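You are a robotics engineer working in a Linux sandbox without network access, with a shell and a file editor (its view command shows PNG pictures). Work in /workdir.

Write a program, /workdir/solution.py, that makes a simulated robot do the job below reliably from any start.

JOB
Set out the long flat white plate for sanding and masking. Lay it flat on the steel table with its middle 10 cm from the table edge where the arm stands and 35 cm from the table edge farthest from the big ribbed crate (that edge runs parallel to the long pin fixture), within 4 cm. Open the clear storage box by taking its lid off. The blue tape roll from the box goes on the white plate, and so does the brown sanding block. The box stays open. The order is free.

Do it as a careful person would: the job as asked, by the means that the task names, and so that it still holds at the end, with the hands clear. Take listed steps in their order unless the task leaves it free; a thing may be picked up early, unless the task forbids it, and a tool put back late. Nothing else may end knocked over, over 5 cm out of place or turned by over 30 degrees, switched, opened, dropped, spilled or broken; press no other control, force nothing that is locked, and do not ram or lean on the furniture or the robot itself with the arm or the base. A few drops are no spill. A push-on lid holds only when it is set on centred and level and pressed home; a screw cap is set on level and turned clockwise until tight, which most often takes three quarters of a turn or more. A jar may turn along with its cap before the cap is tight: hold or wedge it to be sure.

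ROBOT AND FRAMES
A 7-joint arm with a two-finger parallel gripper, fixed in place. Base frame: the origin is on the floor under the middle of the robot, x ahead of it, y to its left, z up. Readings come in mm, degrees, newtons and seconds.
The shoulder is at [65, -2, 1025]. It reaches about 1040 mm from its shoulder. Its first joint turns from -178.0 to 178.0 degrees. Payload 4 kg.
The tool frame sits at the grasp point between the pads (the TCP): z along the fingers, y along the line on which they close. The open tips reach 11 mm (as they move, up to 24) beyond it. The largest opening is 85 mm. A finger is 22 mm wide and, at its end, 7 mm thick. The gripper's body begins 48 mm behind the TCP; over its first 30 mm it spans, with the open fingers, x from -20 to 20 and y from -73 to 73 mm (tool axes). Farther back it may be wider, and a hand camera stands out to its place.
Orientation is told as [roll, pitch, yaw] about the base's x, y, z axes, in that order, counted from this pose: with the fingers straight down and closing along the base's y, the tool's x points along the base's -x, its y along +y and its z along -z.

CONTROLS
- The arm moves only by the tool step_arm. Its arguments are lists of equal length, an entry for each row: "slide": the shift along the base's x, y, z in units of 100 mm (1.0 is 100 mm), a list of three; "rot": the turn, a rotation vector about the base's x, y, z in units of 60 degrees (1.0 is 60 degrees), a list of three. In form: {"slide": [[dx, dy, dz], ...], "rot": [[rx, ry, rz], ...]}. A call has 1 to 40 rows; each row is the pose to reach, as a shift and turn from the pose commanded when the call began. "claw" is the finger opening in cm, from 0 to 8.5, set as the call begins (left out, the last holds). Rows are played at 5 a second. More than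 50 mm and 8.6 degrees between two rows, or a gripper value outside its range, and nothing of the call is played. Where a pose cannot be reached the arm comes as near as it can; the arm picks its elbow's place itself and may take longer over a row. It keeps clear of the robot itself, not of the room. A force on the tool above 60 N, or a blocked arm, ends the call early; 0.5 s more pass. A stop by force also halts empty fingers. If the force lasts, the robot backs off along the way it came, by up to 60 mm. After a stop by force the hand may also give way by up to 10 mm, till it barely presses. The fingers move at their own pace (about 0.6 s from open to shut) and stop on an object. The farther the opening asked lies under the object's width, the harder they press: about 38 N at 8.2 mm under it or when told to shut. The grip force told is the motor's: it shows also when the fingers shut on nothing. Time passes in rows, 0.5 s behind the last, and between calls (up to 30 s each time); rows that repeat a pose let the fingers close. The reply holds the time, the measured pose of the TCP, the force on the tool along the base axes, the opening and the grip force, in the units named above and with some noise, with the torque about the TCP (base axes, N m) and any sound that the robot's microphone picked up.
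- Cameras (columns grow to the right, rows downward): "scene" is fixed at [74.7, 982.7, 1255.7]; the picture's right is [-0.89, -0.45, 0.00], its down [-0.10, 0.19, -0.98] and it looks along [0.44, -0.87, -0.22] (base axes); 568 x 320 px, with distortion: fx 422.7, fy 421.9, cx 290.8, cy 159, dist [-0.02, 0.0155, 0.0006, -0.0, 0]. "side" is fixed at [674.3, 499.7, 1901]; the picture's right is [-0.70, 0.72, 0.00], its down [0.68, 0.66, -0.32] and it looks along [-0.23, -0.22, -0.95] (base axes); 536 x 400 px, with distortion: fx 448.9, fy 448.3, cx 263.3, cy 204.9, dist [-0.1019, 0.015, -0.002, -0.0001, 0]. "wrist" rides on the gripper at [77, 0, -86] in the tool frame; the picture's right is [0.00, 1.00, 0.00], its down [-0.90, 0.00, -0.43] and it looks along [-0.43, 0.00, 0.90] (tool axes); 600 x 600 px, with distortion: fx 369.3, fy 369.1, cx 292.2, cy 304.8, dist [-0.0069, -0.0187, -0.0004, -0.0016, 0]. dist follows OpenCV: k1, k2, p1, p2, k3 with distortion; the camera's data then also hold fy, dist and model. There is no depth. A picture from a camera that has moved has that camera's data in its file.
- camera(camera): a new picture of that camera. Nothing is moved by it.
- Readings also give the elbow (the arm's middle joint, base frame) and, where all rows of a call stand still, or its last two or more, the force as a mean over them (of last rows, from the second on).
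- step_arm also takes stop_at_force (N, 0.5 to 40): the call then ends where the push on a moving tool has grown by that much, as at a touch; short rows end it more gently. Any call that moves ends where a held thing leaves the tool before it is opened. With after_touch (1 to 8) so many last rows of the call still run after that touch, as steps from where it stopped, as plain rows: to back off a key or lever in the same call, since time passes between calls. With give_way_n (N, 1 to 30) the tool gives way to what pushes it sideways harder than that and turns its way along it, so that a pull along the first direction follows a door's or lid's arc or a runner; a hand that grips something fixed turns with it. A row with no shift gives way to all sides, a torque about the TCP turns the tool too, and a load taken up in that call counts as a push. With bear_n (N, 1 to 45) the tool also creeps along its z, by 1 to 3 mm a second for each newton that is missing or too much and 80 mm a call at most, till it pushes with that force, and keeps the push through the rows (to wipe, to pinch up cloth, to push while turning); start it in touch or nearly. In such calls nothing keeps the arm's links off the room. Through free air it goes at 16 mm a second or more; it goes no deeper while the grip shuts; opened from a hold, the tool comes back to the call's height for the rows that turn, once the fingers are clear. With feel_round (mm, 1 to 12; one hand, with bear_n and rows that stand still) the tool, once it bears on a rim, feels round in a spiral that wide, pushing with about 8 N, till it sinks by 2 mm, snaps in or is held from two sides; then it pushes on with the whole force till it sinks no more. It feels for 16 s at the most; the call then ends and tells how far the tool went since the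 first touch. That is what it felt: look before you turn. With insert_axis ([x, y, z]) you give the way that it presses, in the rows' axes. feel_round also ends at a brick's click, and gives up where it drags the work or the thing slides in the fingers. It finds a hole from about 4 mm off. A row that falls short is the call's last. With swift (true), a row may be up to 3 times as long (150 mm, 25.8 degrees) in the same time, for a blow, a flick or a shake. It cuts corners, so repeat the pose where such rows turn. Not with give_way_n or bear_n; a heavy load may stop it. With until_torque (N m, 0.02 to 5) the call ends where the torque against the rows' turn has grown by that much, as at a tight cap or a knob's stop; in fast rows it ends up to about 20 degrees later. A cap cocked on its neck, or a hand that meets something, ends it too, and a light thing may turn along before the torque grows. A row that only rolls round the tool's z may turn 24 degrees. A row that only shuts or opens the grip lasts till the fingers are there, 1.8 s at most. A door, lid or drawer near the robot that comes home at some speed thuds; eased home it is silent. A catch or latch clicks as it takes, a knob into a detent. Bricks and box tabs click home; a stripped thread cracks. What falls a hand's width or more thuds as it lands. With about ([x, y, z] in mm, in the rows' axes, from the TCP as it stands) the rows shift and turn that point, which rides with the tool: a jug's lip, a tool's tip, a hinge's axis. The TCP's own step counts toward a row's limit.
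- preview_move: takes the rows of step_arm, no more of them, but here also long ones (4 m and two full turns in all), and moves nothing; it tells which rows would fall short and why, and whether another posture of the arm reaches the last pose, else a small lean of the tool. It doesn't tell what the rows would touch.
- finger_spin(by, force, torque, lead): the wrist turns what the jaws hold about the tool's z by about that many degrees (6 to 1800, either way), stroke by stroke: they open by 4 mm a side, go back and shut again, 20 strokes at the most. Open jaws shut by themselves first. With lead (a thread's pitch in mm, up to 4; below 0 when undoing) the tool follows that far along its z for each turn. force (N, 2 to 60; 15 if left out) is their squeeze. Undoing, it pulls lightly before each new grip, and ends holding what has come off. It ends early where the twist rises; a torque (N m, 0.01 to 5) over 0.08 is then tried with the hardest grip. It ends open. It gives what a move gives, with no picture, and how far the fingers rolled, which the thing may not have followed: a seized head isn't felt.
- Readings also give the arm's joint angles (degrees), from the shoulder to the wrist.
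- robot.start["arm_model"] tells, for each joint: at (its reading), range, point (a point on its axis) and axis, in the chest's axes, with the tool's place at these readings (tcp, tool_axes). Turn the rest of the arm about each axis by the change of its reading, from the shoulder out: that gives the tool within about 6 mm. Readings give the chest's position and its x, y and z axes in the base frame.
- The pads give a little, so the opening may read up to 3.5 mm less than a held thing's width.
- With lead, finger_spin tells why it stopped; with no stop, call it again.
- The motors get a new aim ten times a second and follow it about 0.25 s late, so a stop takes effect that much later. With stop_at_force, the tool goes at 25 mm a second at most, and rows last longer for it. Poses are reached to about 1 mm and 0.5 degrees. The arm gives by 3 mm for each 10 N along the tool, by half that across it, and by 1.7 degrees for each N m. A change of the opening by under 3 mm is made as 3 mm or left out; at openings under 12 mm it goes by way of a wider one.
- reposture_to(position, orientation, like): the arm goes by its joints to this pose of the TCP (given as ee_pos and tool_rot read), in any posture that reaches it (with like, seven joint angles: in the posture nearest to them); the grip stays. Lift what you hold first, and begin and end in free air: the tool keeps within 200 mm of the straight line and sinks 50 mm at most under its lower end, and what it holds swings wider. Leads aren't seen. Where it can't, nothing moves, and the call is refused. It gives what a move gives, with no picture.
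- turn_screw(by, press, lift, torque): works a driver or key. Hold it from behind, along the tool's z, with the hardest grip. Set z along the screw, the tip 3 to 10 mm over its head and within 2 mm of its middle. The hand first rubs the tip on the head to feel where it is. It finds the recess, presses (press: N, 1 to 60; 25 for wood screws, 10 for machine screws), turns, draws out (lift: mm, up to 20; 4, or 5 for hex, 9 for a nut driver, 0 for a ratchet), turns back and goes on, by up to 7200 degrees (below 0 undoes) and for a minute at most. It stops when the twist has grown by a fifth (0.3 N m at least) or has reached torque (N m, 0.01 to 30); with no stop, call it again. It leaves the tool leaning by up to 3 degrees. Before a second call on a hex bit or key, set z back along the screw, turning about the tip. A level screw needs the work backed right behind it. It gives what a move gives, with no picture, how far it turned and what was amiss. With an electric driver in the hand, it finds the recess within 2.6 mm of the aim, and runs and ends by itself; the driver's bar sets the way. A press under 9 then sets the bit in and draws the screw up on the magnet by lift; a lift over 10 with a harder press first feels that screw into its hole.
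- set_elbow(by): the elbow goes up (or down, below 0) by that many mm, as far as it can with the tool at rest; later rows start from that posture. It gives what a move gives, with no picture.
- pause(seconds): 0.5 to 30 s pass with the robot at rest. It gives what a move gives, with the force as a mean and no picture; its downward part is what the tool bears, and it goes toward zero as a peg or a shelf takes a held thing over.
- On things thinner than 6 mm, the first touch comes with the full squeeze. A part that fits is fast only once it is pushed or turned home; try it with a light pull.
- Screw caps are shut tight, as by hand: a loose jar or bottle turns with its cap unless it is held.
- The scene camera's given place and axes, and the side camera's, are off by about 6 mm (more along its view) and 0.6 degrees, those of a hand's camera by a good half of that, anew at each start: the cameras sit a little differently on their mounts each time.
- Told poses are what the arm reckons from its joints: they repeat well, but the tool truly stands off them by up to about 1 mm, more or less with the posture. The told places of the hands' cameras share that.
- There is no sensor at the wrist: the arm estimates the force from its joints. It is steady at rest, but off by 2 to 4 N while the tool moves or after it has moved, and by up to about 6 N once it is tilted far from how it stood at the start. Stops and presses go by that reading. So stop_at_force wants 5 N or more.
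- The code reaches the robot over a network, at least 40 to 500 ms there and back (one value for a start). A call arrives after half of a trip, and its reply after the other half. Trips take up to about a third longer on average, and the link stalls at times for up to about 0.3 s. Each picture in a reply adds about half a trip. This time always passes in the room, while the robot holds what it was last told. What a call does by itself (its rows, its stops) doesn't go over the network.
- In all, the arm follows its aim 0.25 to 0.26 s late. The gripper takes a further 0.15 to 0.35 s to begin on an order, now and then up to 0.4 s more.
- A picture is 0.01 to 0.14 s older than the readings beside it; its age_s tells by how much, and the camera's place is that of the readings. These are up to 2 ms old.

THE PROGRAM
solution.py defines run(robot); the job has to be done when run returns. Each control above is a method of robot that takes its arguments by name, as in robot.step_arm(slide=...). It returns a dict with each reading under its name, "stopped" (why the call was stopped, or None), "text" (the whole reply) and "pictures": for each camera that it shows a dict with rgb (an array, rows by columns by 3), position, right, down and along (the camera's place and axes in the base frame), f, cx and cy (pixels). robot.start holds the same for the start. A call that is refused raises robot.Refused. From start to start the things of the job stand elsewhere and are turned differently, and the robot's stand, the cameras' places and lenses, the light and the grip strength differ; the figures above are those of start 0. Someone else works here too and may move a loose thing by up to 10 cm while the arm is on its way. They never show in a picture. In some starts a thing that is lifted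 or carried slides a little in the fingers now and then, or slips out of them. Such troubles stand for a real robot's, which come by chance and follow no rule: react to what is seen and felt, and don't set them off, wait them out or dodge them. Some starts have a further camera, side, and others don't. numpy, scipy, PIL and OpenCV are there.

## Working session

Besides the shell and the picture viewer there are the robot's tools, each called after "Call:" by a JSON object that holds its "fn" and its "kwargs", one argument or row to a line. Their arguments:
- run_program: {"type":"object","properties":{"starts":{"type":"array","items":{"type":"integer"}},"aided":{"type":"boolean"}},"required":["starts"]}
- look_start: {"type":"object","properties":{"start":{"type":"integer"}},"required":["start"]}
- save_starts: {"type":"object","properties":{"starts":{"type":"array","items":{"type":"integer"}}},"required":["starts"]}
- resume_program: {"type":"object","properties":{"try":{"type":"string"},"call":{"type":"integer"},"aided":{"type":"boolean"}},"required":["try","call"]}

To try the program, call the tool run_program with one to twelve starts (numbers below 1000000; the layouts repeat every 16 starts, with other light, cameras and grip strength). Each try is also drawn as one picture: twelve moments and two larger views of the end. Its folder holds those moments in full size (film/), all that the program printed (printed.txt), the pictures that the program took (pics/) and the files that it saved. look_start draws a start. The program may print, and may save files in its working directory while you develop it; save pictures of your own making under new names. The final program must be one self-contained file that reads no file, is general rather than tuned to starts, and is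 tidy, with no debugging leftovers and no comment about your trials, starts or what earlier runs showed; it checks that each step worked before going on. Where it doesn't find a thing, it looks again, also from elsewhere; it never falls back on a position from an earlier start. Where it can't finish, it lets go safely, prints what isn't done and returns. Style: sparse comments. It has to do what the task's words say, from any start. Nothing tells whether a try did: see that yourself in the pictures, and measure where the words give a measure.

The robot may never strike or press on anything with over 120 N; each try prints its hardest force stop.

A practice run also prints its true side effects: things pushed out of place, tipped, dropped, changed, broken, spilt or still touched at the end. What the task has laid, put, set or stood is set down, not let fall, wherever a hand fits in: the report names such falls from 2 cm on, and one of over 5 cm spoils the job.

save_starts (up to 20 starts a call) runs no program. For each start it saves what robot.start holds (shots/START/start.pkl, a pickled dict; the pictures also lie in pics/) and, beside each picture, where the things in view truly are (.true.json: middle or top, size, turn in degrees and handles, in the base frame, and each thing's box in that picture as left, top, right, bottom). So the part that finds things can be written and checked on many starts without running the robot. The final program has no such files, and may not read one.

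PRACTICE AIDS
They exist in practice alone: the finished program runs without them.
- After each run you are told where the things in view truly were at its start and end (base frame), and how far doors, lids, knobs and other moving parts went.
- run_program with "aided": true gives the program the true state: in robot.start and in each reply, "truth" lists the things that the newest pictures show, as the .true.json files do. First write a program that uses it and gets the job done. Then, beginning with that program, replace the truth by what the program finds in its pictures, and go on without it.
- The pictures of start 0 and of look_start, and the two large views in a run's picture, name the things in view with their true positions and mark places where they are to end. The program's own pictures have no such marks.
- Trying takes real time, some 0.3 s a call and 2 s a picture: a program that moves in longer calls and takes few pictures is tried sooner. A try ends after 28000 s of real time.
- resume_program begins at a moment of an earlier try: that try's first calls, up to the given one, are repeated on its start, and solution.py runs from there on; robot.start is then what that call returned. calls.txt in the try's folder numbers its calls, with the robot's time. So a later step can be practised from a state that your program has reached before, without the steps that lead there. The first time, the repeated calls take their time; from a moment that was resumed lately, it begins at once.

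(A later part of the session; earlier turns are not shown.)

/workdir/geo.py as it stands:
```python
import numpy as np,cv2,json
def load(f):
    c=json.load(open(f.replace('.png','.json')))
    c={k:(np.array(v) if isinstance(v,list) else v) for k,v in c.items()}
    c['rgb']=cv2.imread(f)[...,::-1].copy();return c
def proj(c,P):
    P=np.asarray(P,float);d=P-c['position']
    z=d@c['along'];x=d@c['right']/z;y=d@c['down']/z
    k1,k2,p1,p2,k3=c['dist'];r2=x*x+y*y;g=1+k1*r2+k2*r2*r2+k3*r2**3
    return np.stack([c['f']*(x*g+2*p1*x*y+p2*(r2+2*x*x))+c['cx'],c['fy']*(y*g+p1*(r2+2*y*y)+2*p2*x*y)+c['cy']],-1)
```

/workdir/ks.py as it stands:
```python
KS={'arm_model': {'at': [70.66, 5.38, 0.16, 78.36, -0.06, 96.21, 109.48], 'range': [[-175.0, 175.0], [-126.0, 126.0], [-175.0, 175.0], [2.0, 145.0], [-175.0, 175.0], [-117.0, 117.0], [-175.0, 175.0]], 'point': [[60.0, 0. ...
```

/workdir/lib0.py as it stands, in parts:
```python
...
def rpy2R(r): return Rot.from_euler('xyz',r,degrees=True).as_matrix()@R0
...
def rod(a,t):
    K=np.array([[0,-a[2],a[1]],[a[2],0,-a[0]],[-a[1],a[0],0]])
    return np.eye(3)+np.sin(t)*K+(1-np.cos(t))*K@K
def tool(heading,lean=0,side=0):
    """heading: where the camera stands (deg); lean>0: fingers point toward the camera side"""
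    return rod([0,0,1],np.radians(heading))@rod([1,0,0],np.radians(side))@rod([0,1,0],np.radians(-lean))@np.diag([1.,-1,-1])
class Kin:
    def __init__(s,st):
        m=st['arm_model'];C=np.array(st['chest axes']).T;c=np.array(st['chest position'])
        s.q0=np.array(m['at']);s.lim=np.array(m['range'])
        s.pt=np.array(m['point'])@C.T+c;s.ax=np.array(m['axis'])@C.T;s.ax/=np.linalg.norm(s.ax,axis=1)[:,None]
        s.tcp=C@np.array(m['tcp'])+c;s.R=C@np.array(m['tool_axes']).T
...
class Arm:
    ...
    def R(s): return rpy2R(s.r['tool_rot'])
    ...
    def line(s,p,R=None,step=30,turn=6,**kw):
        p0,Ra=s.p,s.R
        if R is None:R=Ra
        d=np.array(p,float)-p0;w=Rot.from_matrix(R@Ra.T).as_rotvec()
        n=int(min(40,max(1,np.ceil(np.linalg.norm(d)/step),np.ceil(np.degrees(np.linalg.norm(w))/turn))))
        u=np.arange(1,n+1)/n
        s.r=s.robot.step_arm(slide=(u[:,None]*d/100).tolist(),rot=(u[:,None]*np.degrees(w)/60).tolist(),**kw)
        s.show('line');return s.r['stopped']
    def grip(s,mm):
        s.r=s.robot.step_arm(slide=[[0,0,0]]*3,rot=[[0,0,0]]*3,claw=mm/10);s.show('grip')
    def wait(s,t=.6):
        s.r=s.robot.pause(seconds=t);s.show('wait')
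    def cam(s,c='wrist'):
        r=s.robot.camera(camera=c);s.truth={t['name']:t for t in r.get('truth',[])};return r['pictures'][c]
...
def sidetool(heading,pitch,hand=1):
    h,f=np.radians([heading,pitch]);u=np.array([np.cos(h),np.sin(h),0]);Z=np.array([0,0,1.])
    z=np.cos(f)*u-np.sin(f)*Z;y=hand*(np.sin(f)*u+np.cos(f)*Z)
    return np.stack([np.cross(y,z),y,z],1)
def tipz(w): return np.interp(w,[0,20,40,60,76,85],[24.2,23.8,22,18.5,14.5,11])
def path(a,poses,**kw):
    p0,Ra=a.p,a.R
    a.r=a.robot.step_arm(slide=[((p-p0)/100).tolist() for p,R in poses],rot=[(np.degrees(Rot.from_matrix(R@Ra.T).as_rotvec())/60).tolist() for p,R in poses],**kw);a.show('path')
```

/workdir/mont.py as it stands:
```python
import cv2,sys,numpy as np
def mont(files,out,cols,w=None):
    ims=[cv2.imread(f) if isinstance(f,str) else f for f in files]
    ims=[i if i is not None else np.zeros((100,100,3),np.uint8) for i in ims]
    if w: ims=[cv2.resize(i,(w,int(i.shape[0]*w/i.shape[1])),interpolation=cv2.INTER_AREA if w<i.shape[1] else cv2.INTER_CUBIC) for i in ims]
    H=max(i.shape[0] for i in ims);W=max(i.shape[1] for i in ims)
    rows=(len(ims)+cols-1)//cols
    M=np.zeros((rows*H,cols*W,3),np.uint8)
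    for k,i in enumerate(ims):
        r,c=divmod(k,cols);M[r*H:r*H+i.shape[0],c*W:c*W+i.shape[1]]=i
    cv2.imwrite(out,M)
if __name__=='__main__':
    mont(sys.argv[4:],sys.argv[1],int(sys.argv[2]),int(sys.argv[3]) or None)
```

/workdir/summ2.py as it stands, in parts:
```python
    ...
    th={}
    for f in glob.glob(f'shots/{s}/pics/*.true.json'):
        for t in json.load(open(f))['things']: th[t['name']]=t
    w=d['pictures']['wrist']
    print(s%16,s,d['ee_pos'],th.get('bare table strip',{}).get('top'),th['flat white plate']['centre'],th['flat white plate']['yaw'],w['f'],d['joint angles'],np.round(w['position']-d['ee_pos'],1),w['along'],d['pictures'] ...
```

View /workdir/v/a.png

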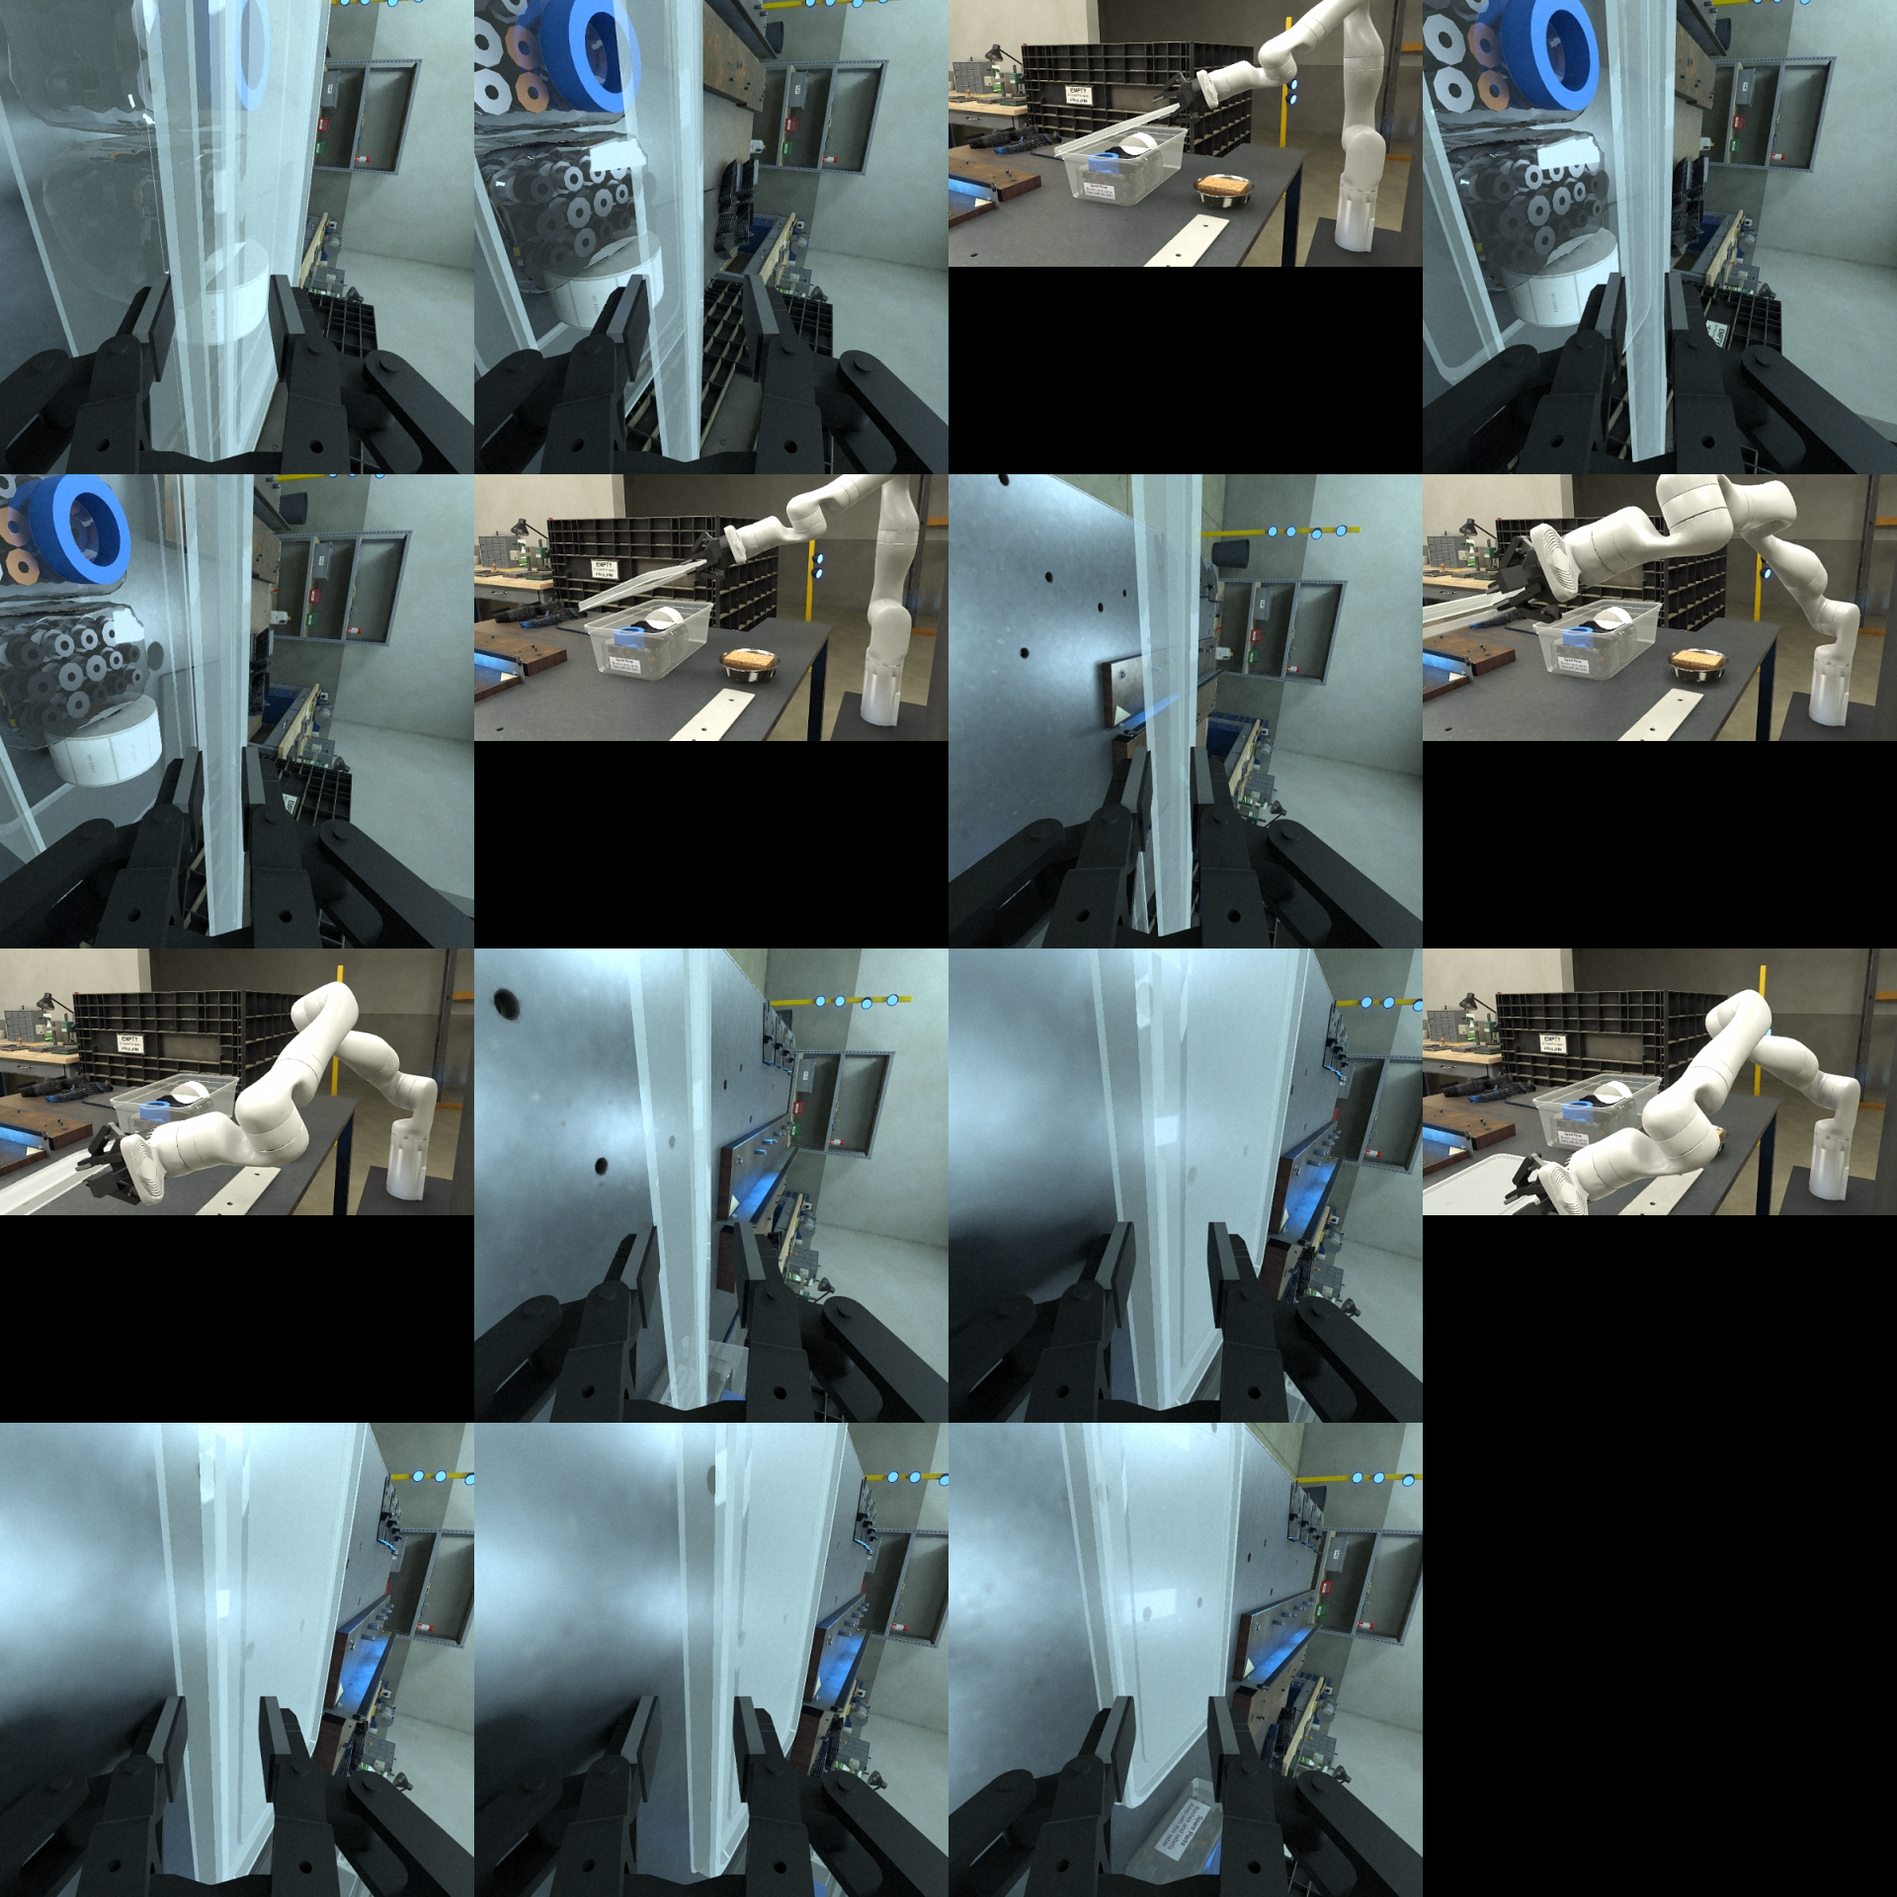

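```bash
cd /workdir; python3 - <<'E'
from geo import *
import glob,os,json
acc=[]
X,Y=np.meshgrid(np.arange(-200,1500,2.),np.arange(200,-1900,-2.))
for s in os.listdir('shots'):
    th={}
    for f in glob.glob(f'shots/{s}/pics/*.true.json'):
        for t in json.load(open(f))['things']: th[t['name']]=t
    if 'bare table strip' not in th: continue
    t=th['bare table strip']['top']
    c=load(f'shots/{s}/pics/000_side.png')
    P=np.stack([X+t[0]-130,Y+t[1]+605,0*X+900],-1)
    uv=proj(c,P).astype(np.float32)
    d=P-c['position'];ok=(d@c['along'])/np.linalg.norm(d,axis=-1)>.7
    im=cv2.remap(c['rgb'][...,::-1],uv[...,0],uv[...,1],cv2.INTER_LINEAR).astype(np.float16)
    ok&=(uv[...,0]>1)&(uv[...,0]<534)&(uv[...,1]>1)&(uv[...,1]<398)
    im[~ok]=np.nan;acc.append(im)
acc=np.array(acc)
m=np.nan_to_num(np.concatenate([np.nanmedian(acc[:,i:i+50].astype(np.float32),0) for i in range(0,acc.shape[1],50)])).astype(np.uint8)
for k in range(-200,1500,100): cv2.line(m,((k+200)//2,0),((k+200)//2,1050),(0,200,0),1);cv2.putText(m,str(k),((k+200)//2,12),0,.4,(0,255,255))
for k in range(200,-1900,-100): cv2.line(m,(0,(200-k)//2),(850,(200-k)//2),(0,200,0),1);cv2.putText(m,str(k),(0,(200-k)//2),0,.4,(0,255,255))
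cv2.imwrite('v/a.png',cv2.resize(m,None,fx=1.5,fy=1.5))
E
cat > exp.py <<'E'
def run(robot):
    a=Arm.__new__(Arm);a.robot=robot;a.r=robot.start;a.kin=Kin(KS)
    c=np.array([642,211.,0]);u=np.array([np.cos(np.radians(6)),np.sin(np.radians(6)),0]);Z=np.array([0,0,1.])
    E=c-112*u+1018*Z
    f=36;R=sidetool(6,f,1);up=R[:,1];fw=R[:,2]
    def tcp(tip,w,R): return tip-R[:,2]*tipz(w)+R[:,1]*w/2
    def T():
        a.cam('side');t=a.truth['storage box lid'];tl=np.radians(t['tilt']);R=a.R;w=a.r['grip_width']
        e=np.array(t['centre'])+np.array([0,0,.3])-112*(u*np.cos(tl)-Z*np.sin(tl))-8.5*(u*np.sin(tl)+Z*np.cos(tl))
        tip=a.p+R[:,2]*tipz(w)-R[:,1]*w/2
        print('   LID',t['centre'],t['tilt'],t['yaw'],t['foot_top_z'],'overlap %.1f gap %.1f'%((tip-e)@R[:,2],(e-tip)@R[:,1]),a.truth['clear storage box']['centre'],a.truth['clear storage box']['tilt'])
    w=50;a.grip(w)
    a.line((500,200,1130),tool(96,0))
    a.line(tcp(E-fw*30,w,R)+60*Z,R)
    a.line(tcp(E-u*15-12*Z,w,R),R);a.wait()
    a.line(tcp(E+u*25-12*Z,w,R),R,step=2,stop_at_force=5)
    tip=a.p+fw*tipz(w)-up*w/2;print('TIP',(tip-E)@u,(tip-E)[2]);a.cam();T()
    wall=(tip-E)@u
    E0=E+u*(wall-11);H=E0+u*215+8*Z;side=np.cross(Z,u)
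    def Eat(t): return H+rod(side,np.radians(t))@(E0-H)
    depth=10.3/np.cos(np.radians(f))
    def gap(t):
        m=np.radians(f-t);return (17+depth*np.sin(m))/np.cos(m)
    p=tcp(Eat(0)+fw*depth,gap(0),R)
    path(a,[(a.p+(p-a.p)*k,R) for k in (0,.33,.66,1,1,1)],claw=0);a.wait();a.cam();T()
    for ts in ([.3],[.6],[1],[1.5],[2],[3],[4,5,6],np.linspace(7,20,10),np.linspace(21,f,10)):
        path(a,[(tcp(Eat(t)+fw*depth+u*t/f*6,gap(t),R),R) for t in ts]);T()
    a.cam();a.cam('scene')
    a.line(a.p+40*Z,step=10);a.wait();T()
    side=np.cross(Z,u)
    G=np.array([500,640,900.])
    a.line((G[0]+10,G[1],a.p[2]),step=20);a.wait();T()
    F=G+u*224
    def Eat(t): return F+rod(side,np.radians(t))@(G-F)
    a.line(tcp(Eat(f)+fw*depth,17,R)+15*Z,step=20);a.wait();T()
    a.line(a.p-15*Z,step=5);a.wait();T();a.cam('scene')
    w=45
    p=tcp(Eat(f)+fw*depth,w,R)
    path(a,[(a.p+(p-a.p)*k,R) for k in (0,.33,.66,1,1,1)],claw=w/10);a.wait();a.cam();T()
    for ts in (np.linspace(f,25,6),np.linspace(24,15,6),np.linspace(14,8,4),np.linspace(7,4.6,4)):
        path(a,[(tcp(Eat(t)+fw*depth+u*(f-t)/f*12,w,R),R) for t in ts]);T()
    a.line(a.p-10*Z,step=2,stop_at_force=5);a.cam();T()
    a.line(a.p-u*25+Z,step=3);a.cam();T()
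    a.line(a.p-u*25+Z*80);a.cam();T()
E
cat lib0.py ks.py exp.py > solution.py
```

```text
<stdin>:19: RuntimeWarning: All-NaN slice encountered
```

View /workdir/v/a.png

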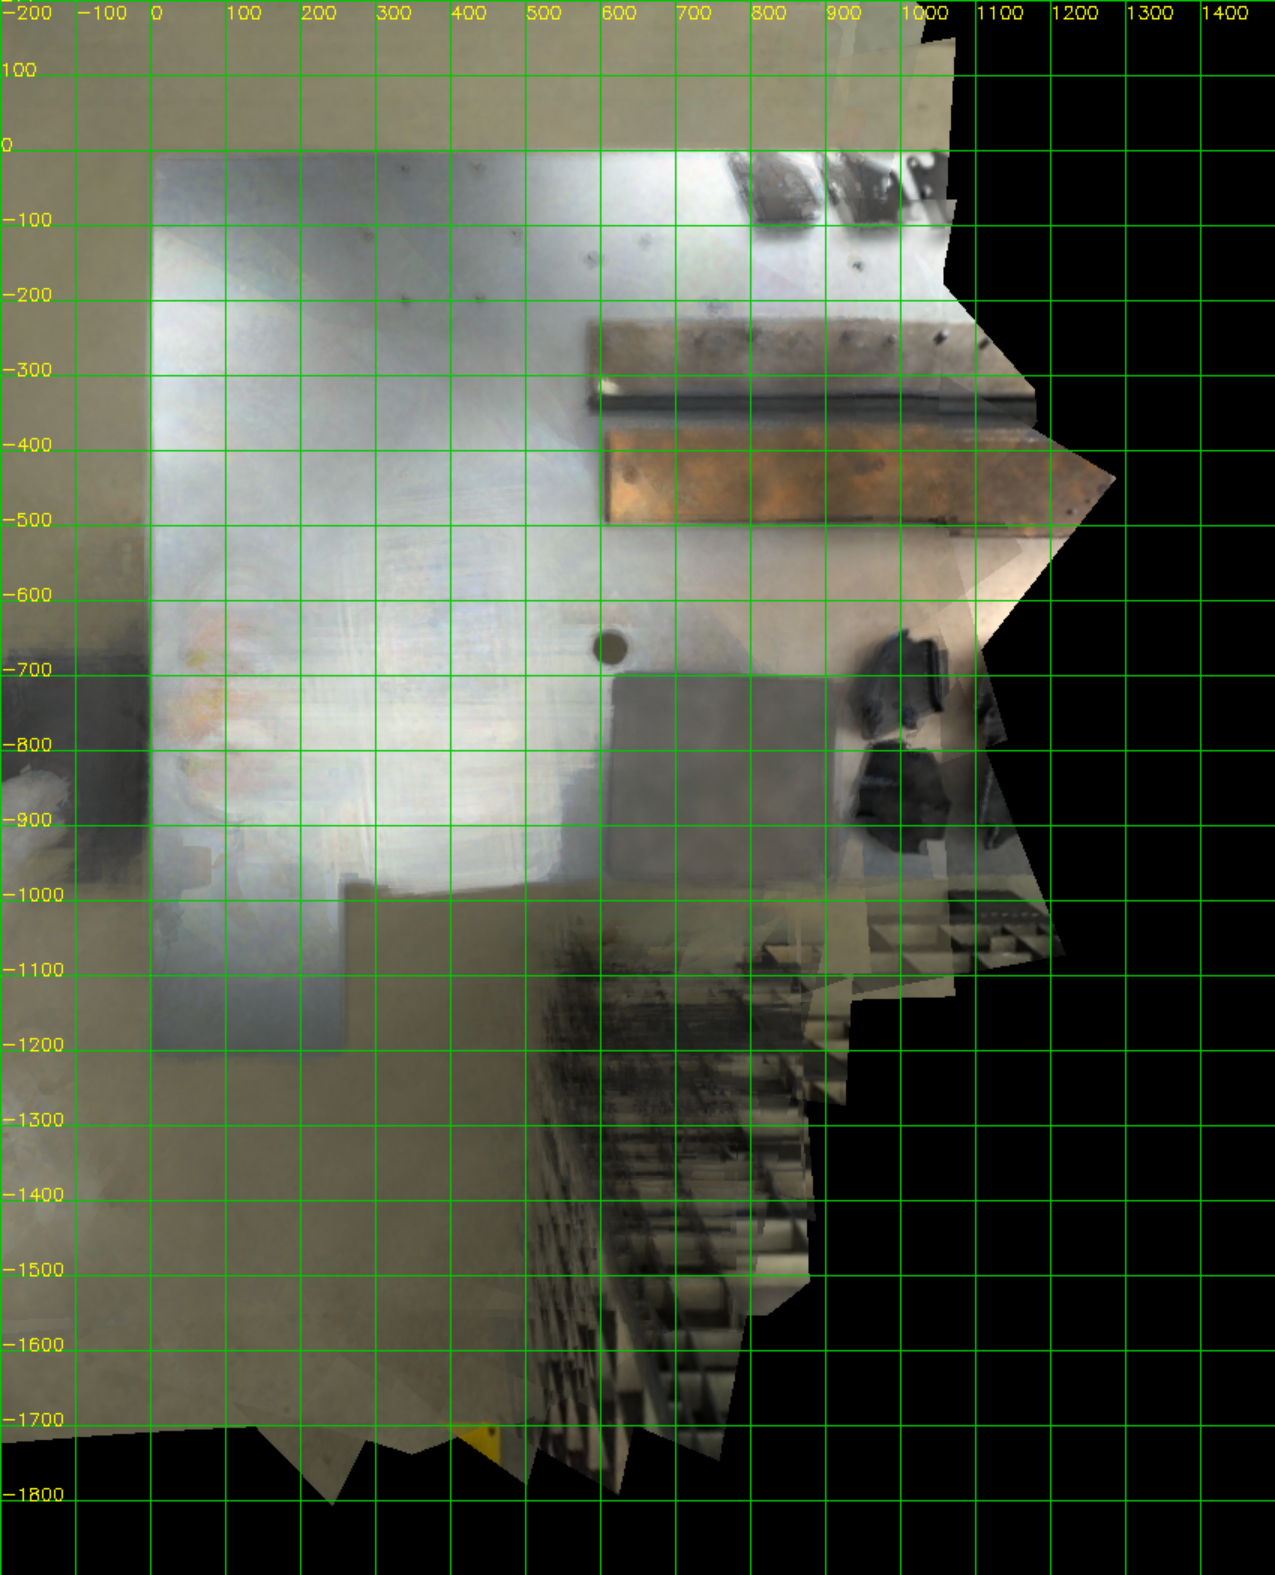

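Call:
{"fn": "resume_program", "kwargs": {
  "try": "005_start0",
  "call": 27,
  "aided": true
}}

```text
start 0: the program ran to its end; ended at 107 s after 66 calls; force stops 0; side effects: none; picture: runs/009_start0/film.png
truly, at the start (base frame, mm): flat white plate middle [620.0, 206.0, 1038.0], turned 180.0 degrees; bare table strip top [370.0, 245.0, 900.0], turned 180.0 degrees; clear storage box middle [642.0, 211.0, 963.0], turned -174.0 degrees; tape roll middle [651.0, 319.0, 990.0], turned 180.0 degrees; sanding block middle [360.0, 226.0, 933.0], turned 180.0 degrees; steel parts dish middle [360.0, 226.0, 921.0], turned 180.0 degrees
truly, at the end (base frame, mm): flat white plate middle [340.0, 560.0, 903.0], turned -90.0 degrees; bare table strip top [370.0, 245.0, 900.0], turned 180.0 degrees; clear storage box middle [638.0, 208.0, 963.0], turned -175.0 degrees; tape roll middle [649.0, 316.0, 990.0], turned 179.0 degrees; sanding block middle [360.0, 226.0, 933.0], turned 180.0 degrees; storage box lid middle [627.0, 654.0, 908.0], turned -174.0 degrees; sealed pack of bushes middle [629.0, 315.0, 941.0], turned -175.0 degrees; steel parts dish middle [360.0, 226.0, 921.0], turned 180.0 degrees
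[-0.1, -0.39, 0.16] w 16.8 37.6 q [64.7, 57.1, -17.1, 39.4, 68.4, 70.5, 7.8] None []
   LID [634.0, 657.0, 975.0] 38 -174.0 [900.0, 1050.0] overlap 16.0 gap 1.3 [638.0, 208.0, 963.0] 0
path t 91.0 [549.5, 645.0, 1052.7] [53.1, 0.0, -84.2] F [0.3, -1.8, -1.0] [0.43, -1.72, -0.97] T [-0.2, -0.09, -0.08] w 44.9 0.1 q [63.6, 57.9, -18.0, 35.8, 66.8, 71.3, 11.6] None []
wait t 92.2 [549.4, 645.0, 1053.0] [53.1, 0.1, -84.2] F [0.4, -1.8, -1.0] [0.44, -1.69, -1.0] T [-0.21, -0.1, -0.08] w 44.9 0.5 q [63.6, 57.9, -18.0, 35.8, 66.8, 71.3, 11.6] None []
   LID [638.0, 656.0, 972.0] 36 -173.0 [900.0, 1044.0] overlap 13.2 gap 1.2 [638.0, 208.0, 963.0] 0
path t 94.6 [531.0, 642.7, 1017.5] [53.9, 0.2, -83.7] F [1.4, -2.6, 0.1] None T [-0.15, 0.1, 0.2] w 44.9 0.1 q [64.5, 56.4, -16.1, 46.2, 69.0, 67.2, 2.4] None []
   LID [630.0, 654.0, 955.0] 25 -173.0 [900.0, 1010.0] overlap 12.3 gap 1.0 [638.0, 208.0, 963.0] 0
path t 96.6 [521.2, 642.8, 981.3] [54.1, -0.2, -84.2] F [1.4, -2.3, -0.1] None T [-0.12, 0.13, 0.16] w 44.9 0.8 q [65.8, 57.9, -14.5, 49.6, 70.2, 65.8, -2.9] None []
   LID [627.0, 654.0, 937.0] 15 -174.0 [900.0, 973.0] overlap 10.8 gap 1.3 [638.0, 208.0, 963.0] 0
path t 98.3 [517.9, 641.0, 954.0] [53.9, 0.2, -84.2] F [-0.2, -2.5, 0.3] None T [-0.06, 0.05, 0.13] w 44.9 0.5 q [66.0, 58.7, -13.6, 52.7, 71.2, 63.5, -7.0] None []
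   LID [626.0, 653.0, 923.0] 7 -174.0 [900.0, 946.0] overlap 8.9 gap -0.2 [638.0, 208.0, 963.0] 0
path t 100.0 [517.1, 642.9, 941.5] [54.1, -0.1, -83.7] F [0.1, -3.9, 0.1] None T [0.01, 0.08, 0.33] w 44.9 0.0 q [66.2, 59.6, -13.0, 53.4, 71.8, 62.6, -8.0] None []
   LID [626.0, 654.0, 916.0] 4 -174.0 [900.0, 933.0] overlap 8.3 gap -0.2 [638.0, 208.0, 963.0] 0
line t 101.8 [516.7, 643.0, 936.0] [54.1, 0.0, -83.7] F [-0.7, -4.6, 4.3] None T [-0.06, 0.19, 0.26] w 44.9 0.0 q [66.3, 59.9, -12.8, 53.8, 72.0, 62.2, -8.8] None []
   LID [626.0, 654.0, 914.0] 3 -174.0 [900.0, 928.0] overlap 8.9 gap 1.3 [638.0, 208.0, 963.0] 0
line t 104.8 [492.6, 640.1, 933.5] [54.1, -0.1, -83.7] F [1.3, -3.1, 1.6] None T [0.07, -0.06, 0.19] w 44.9 0.0 q [68.2, 58.5, -12.3, 57.3, 72.3, 62.9, -12.0] None []
   LID [627.0, 654.0, 908.0] 0 -174.0 [900.0, 917.0] overlap -17.3 gap 8.7 [638.0, 208.0, 963.0] 0
line t 106.6 [467.2, 636.9, 1012.9] [54.0, -0.2, -83.7] F [1.1, -2.5, -0.4] None T [0.09, 0.06, 0.03] w 44.9 0.0 q [69.8, 52.5, -13.9, 55.0, 68.5, 68.8, -5.0] None []
   LID [627.0, 654.0, 908.0] 0 -174.0 [900.0, 917.0] overlap -84.7 gap -40.4 [638.0, 208.0, 963.0] 0
```

```bash
cd /workdir; cut -c1-250 runs/009_start0/printed.txt | sed 's/ q \[[^]]*\]//' | head -48
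```

```text
grip t 39.4 [339.6, 560.9, 1064.1] [-0.2, 0.1, -89.8] F [0.2, -0.1, 0.4] [0.21, -0.23, 0.41] T [0.06, -0.08, -0.07] w 50.3 0.1 None []
line t 42.8 [500.5, 199.8, 1130.2] [0.3, 0.3, -84.3] F [1.6, 0.4, 0.2] None T [-0.09, 0.21, -0.07] w 50.3 0.0 None []
line t 45.4 [505.3, 196.8, 1127.4] [53.7, -0.6, -84.2] F [1.8, -2.2, -0.5] None T [-0.11, -0.04, 0.11] w 50.3 0.1 None []
line t 47.6 [514.0, 197.4, 1039.9] [54.3, 0.2, -83.8] F [1.4, -2.2, -0.3] None T [-0.04, -0.06, 0.11] w 50.3 0.1 None []
wait t 48.8 [514.0, 197.2, 1039.2] [54.2, 0.2, -83.8] F [1.6, -2.8, -0.4] [1.62, -2.69, -0.43] T [0.01, -0.03, 0.2] w 50.3 0.1 None []
line t 52.8 [540.2, 199.9, 1039.3] [53.8, 0.1, -83.8] F [0.6, -2.7, 0.6] None T [-0.03, -0.01, 0.09] w 50.3 0.3 stopped in row 16: the force on the tool changed by as much as was asked; the commanded pos
TIP 11.285367938019768 -10.82807621829636
   LID [642.0, 211.0, 1026.0] 0 -174.0 [1018.0, 1035.0] overlap 15.2 gap 2.1 [642.0, 211.0, 963.0] 0
path t 55.0 [531.5, 198.8, 1035.8] [54.2, -0.1, -84.3] F [-0.8, -4.8, 0.3] [-0.67, -4.55, 0.4] T [0.02, -0.16, 0.06] w 29.2 37.9 None []
wait t 56.4 [531.5, 198.9, 1035.8] [54.3, -0.1, -84.3] F [-0.8, -4.7, 0.4] [-0.63, -4.59, 0.35] T [-0.03, -0.15, -0.04] w 29.2 38.3 None []
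   LID [642.0, 211.0, 1026.0] 0 -174.0 [1018.0, 1035.0] overlap 13.2 gap -0.5 [642.0, 211.0, 963.0] 0
path t 57.7 [531.6, 198.9, 1035.8] [54.3, -0.1, -84.3] F [0.1, -4.6, -1.4] None T [0.03, -0.18, -0.03] w 29.2 38.0 None []
   LID [643.0, 211.0, 1026.0] 0 -174.0 [1018.0, 1035.0] overlap 12.4 gap 0.0 [643.0, 211.0, 963.0] 0
path t 58.8 [531.6, 198.9, 1036.0] [54.0, 0.0, -84.2] F [0.7, -5.6, -6.1] None T [0.02, -0.43, -0.13] w 29.2 37.6 None []
   LID [643.0, 211.0, 1026.0] 0 -174.0 [1018.0, 1035.0] overlap 12.2 gap -0.1 [643.0, 211.0, 963.0] 0
path t 59.9 [531.6, 199.0, 1036.1] [53.8, 0.0, -84.2] F [2.1, -5.2, -12.7] None T [0.05, -0.47, -0.14] w 29.2 38.2 None []
   LID [643.0, 211.0, 1026.0] 0 -174.0 [1018.0, 1035.0] overlap 12.1 gap -0.1 [643.0, 211.0, 963.0] 0
path t 61.0 [529.3, 202.4, 1050.5] [54.5, 0.1, -83.3] F [-2.9, -3.3, 1.1] None T [0.0, -0.28, -0.06] w 26.9 37.8 None [('heard', 'pop')]
   LID [642.0, 215.0, 1034.0] 4 -174.0 [1017.0, 1050.0] overlap 12.5 gap 0.3 [644.0, 211.0, 963.0] 0
path t 62.0 [529.5, 201.8, 1049.0] [54.8, 0.2, -83.3] F [-7.2, -2.2, 7.0] None T [-0.11, -0.58, 0.25] w 26.9 37.8 None []
   LID [642.0, 215.0, 1033.0] 4 -174.0 [1017.0, 1049.0] overlap 13.0 gap 0.6 [644.0, 211.0, 963.0] 0
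path t 63.1 [529.8, 201.8, 1049.0] [54.7, 0.2, -83.3] F [-10.9, -2.0, 9.5] None T [0.06, -0.77, 0.41] w 26.9 38.2 None []
   LID [642.0, 215.0, 1033.0] 4 -174.0 [1017.0, 1049.0] overlap 13.2 gap 0.5 [644.0, 211.0, 963.0] 0
path t 64.5 [531.1, 201.7, 1049.9] [52.9, 0.0, -83.8] F [-8.0, 3.0, -1.0] None T [0.07, -0.68, 0.62] w 27.3 37.7 None []
   LID [644.0, 214.0, 1033.0] 4 -174.0 [1017.0, 1049.0] overlap 11.7 gap 0.6 [644.0, 211.0, 963.0] 0
path t 68.2 [547.0, 192.6, 1105.0] [53.3, -0.6, -85.2] F [2.3, -2.2, -0.1] None T [0.03, -0.19, 0.22] w 20.7 37.5 None []
   LID [658.0, 205.0, 1059.0] 20 -173.0 [1013.0, 1106.0] overlap 11.7 gap 0.1 [645.0, 211.0, 963.0] 0
path t 71.1 [569.6, 203.5, 1158.0] [53.5, 0.0, -84.3] F [1.2, -1.9, -0.3] None T [-0.22, -0.07, 0.22] w 16.8 37.9 None []
   LID [666.0, 214.0, 1087.0] 36 -174.0 [1013.0, 1160.0] overlap 15.8 gap -0.2 [645.0, 211.0, 963.0] 0
line t 74.0 [569.5, 203.3, 1198.6] [53.6, 0.4, -84.4] F [0.5, -2.2, -1.4] None T [0.02, 0.04, 0.17] w 16.8 37.7 None []
wait t 75.3 [569.7, 203.2, 1198.4] [53.5, 0.4, -84.5] F [1.0, -3.0, -0.3] [1.03, -2.96, -0.34] T [0.09, 0.22, 0.25] w 16.8 37.7 None []
   LID [662.0, 214.0, 1122.0] 39 -174.0 [1043.0, 1202.0] overlap 16.2 gap -1.1 [638.0, 208.0, 963.0] 0
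line t 81.1 [509.2, 637.9, 1197.2] [53.8, 0.5, -84.2] F [-0.2, -3.5, -1.0] None T [0.05, -0.09, 0.14] w 16.8 38.2 None []
wait t 82.3 [509.2, 637.7, 1197.6] [53.8, 0.5, -84.2] F [-0.1, -3.6, -1.0] [-0.1, -3.63, -0.96] T [0.08, -0.08, 0.15] w 16.8 38.2 None []
   LID [602.0, 649.0, 1122.0] 39 -173.0 [1042.0, 1202.0] overlap 16.2 gap -0.2 [638.0, 208.0, 963.0] 0
line t 84.8 [539.8, 646.3, 1060.9] [53.7, 0.2, -84.2] F [1.0, -2.9, -1.2] None T [0.0, 0.09, 0.09] w 16.8 37.8 None []
wait t 86.0 [539.6, 646.3, 1060.9] [53.6, 0.2, -84.2] F [1.1, -2.9, -1.6] [1.05, -2.82, -1.47] T [-0.02, 0.09, 0.08] w 16.8 37.6 None []
   LID [632.0, 657.0, 985.0] 39 -174.0 [907.0, 1064.0] overlap 16.4 gap -0.7 [638.0, 208.0, 963.0] 0
line t 87.5 [538.8, 646.7, 1048.1] [54.6, -0.1, -84.2] F [1.0, -2.8, 2.0] None T [-0.08, -0.36, 0.28] w 16.8 37.7 None []
wait t 88.7 [538.8, 646.5, 1047.9] [54.5, 0.0, -84.2] F [-0.3, -2.6, 3.0] [-0.59, -2.68, 3.19] T [-0.1, -0.39, 0.16] w 16.8 37.6 None []
   LID [634.0, 657.0, 975.0] 38 -174.0 [900.0, 1050.0] overlap 16.0 gap 1.3 [638.0, 208.0, 963.0] 0
path t 91.0 [549.5, 645.0, 1052.7] [53.1, 0.0, -84.2] F [0.3, -1.8, -1.0] [0.43, -1.72, -0.97] T [-0.2, -0.09, -0.08] w 44.9 0.1 None []
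wait t 92.2 [549.4, 645.0, 1053.0] [53.1, 0.1, -84.2] F [0.4, -1.8, -1.0] [0.44, -1.69, -1.0] T [-0.21, -0.1, -0.08] w 44.9 0.5 None []
   LID [638.0, 656.0, 972.0] 36 -173.0 [900.0, 1044.0] overlap 13.2 gap 1.2 [638.0, 208.0, 963.0] 0
path t 94.6 [531.0, 642.7, 1017.5] [53.9, 0.2, -83.7] F [1.4, -2.6, 0.1] None T [-0.15, 0.1, 0.2] w 44.9 0.1 None []
   LID [630.0, 654.0, 955.0] 25 -173.0 [900.0, 1010.0] overlap 12.3 gap 1.0 [638.0, 208.0, 963.0] 0
path t 96.6 [521.2, 642.8, 981.3] [54.1, -0.2, -84.2] F [1.4, -2.3, -0.1] None T [-0.12, 0.13, 0.16] w 44.9 0.8 None []
   LID [627.0, 654.0, 937.0] 15 -174.0 [900.0, 973.0] overlap 10.8 gap 1.3 [638.0, 208.0, 963.0] 0
```

```bash
cd /workdir; python3 - <<'E'
from geo import *
from lib0 import *
from mont import mont
ims=[]
for s in (0,1,5,9,13,16):
    d=pickle.load(open(f'shots/{s}/start.pkl','rb'));c=d['pictures']['wrist']
    R=rpy2R(d['tool_rot']);p=np.array(d['ee_pos'])
    print(R.T@(c['position']-p),R.T@c['along'],R.T@c['right'])
    im=cv2.resize(c['rgb'][340:560,20:560,::-1],None,fx=1.75,fy=1.75,interpolation=cv2.INTER_CUBIC)
    im=(255*(im/255.)**.6).astype(np.uint8)
    for sg in(-1,1):
        for q in [(11,42.5,11),(11,49.5,11),(-11,42.5,11),(11,42.5,-26.5),(-11,42.5,-26.5)]:
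            uv=proj(c,p+R@(np.array(q)*(1,sg,1)))
            cv2.circle(im,tuple(np.round((uv-(20,340)+.5)*1.75-.5).astype(int)),2,(0,0,255),-1)
    ims.append(im)
mont(ims,'v/a.png',2)
c=pickle.load(open(f'shots/9/start.pkl','rb'))['pictures']['wrist']
im=(255*(c['rgb'][350:,:,::-1]/255.)**.6).astype(np.uint8)
cv2.imwrite('v/b.png',cv2.resize(im,None,fx=3,fy=3,interpolation=cv2.INTER_CUBIC))
E
```

```text
[ 76.4         -0.35077366 -85.50074244] [-4.30400000e-01  1.24664028e-04  9.02601592e-01] [-3.00000000e-04  1.00000179e+00 -1.54668740e-04]
[ 76.4  -0.5 -85.6] [-4.303e-01 -5.000e-04  9.027e-01] [-6.e-04  1.e+00  3.e-04]
[ 76.8   0.6 -85.8] [-4.307e-01  6.000e-04  9.025e-01] [-8.e-04  1.e+00 -1.e-03]
[ 77.4   0.  -85.7] [-4.295e-01  1.000e-04  9.031e-01] [-1.1e-03  1.0e+00 -6.0e-04]
[ 76.84928329   0.3        -85.46600294] [-4.30575727e-01 -1.00000000e-04  9.02449878e-01] [-8.99475031e-04  1.00000000e+00 -3.01570339e-04]
[ 76.0508329   -0.3507163  -85.53360634] [-0.42952453  0.00212387  0.90305612] [ 9.93540762e-04  1.00000494e+00 -1.95640569e-03]
```

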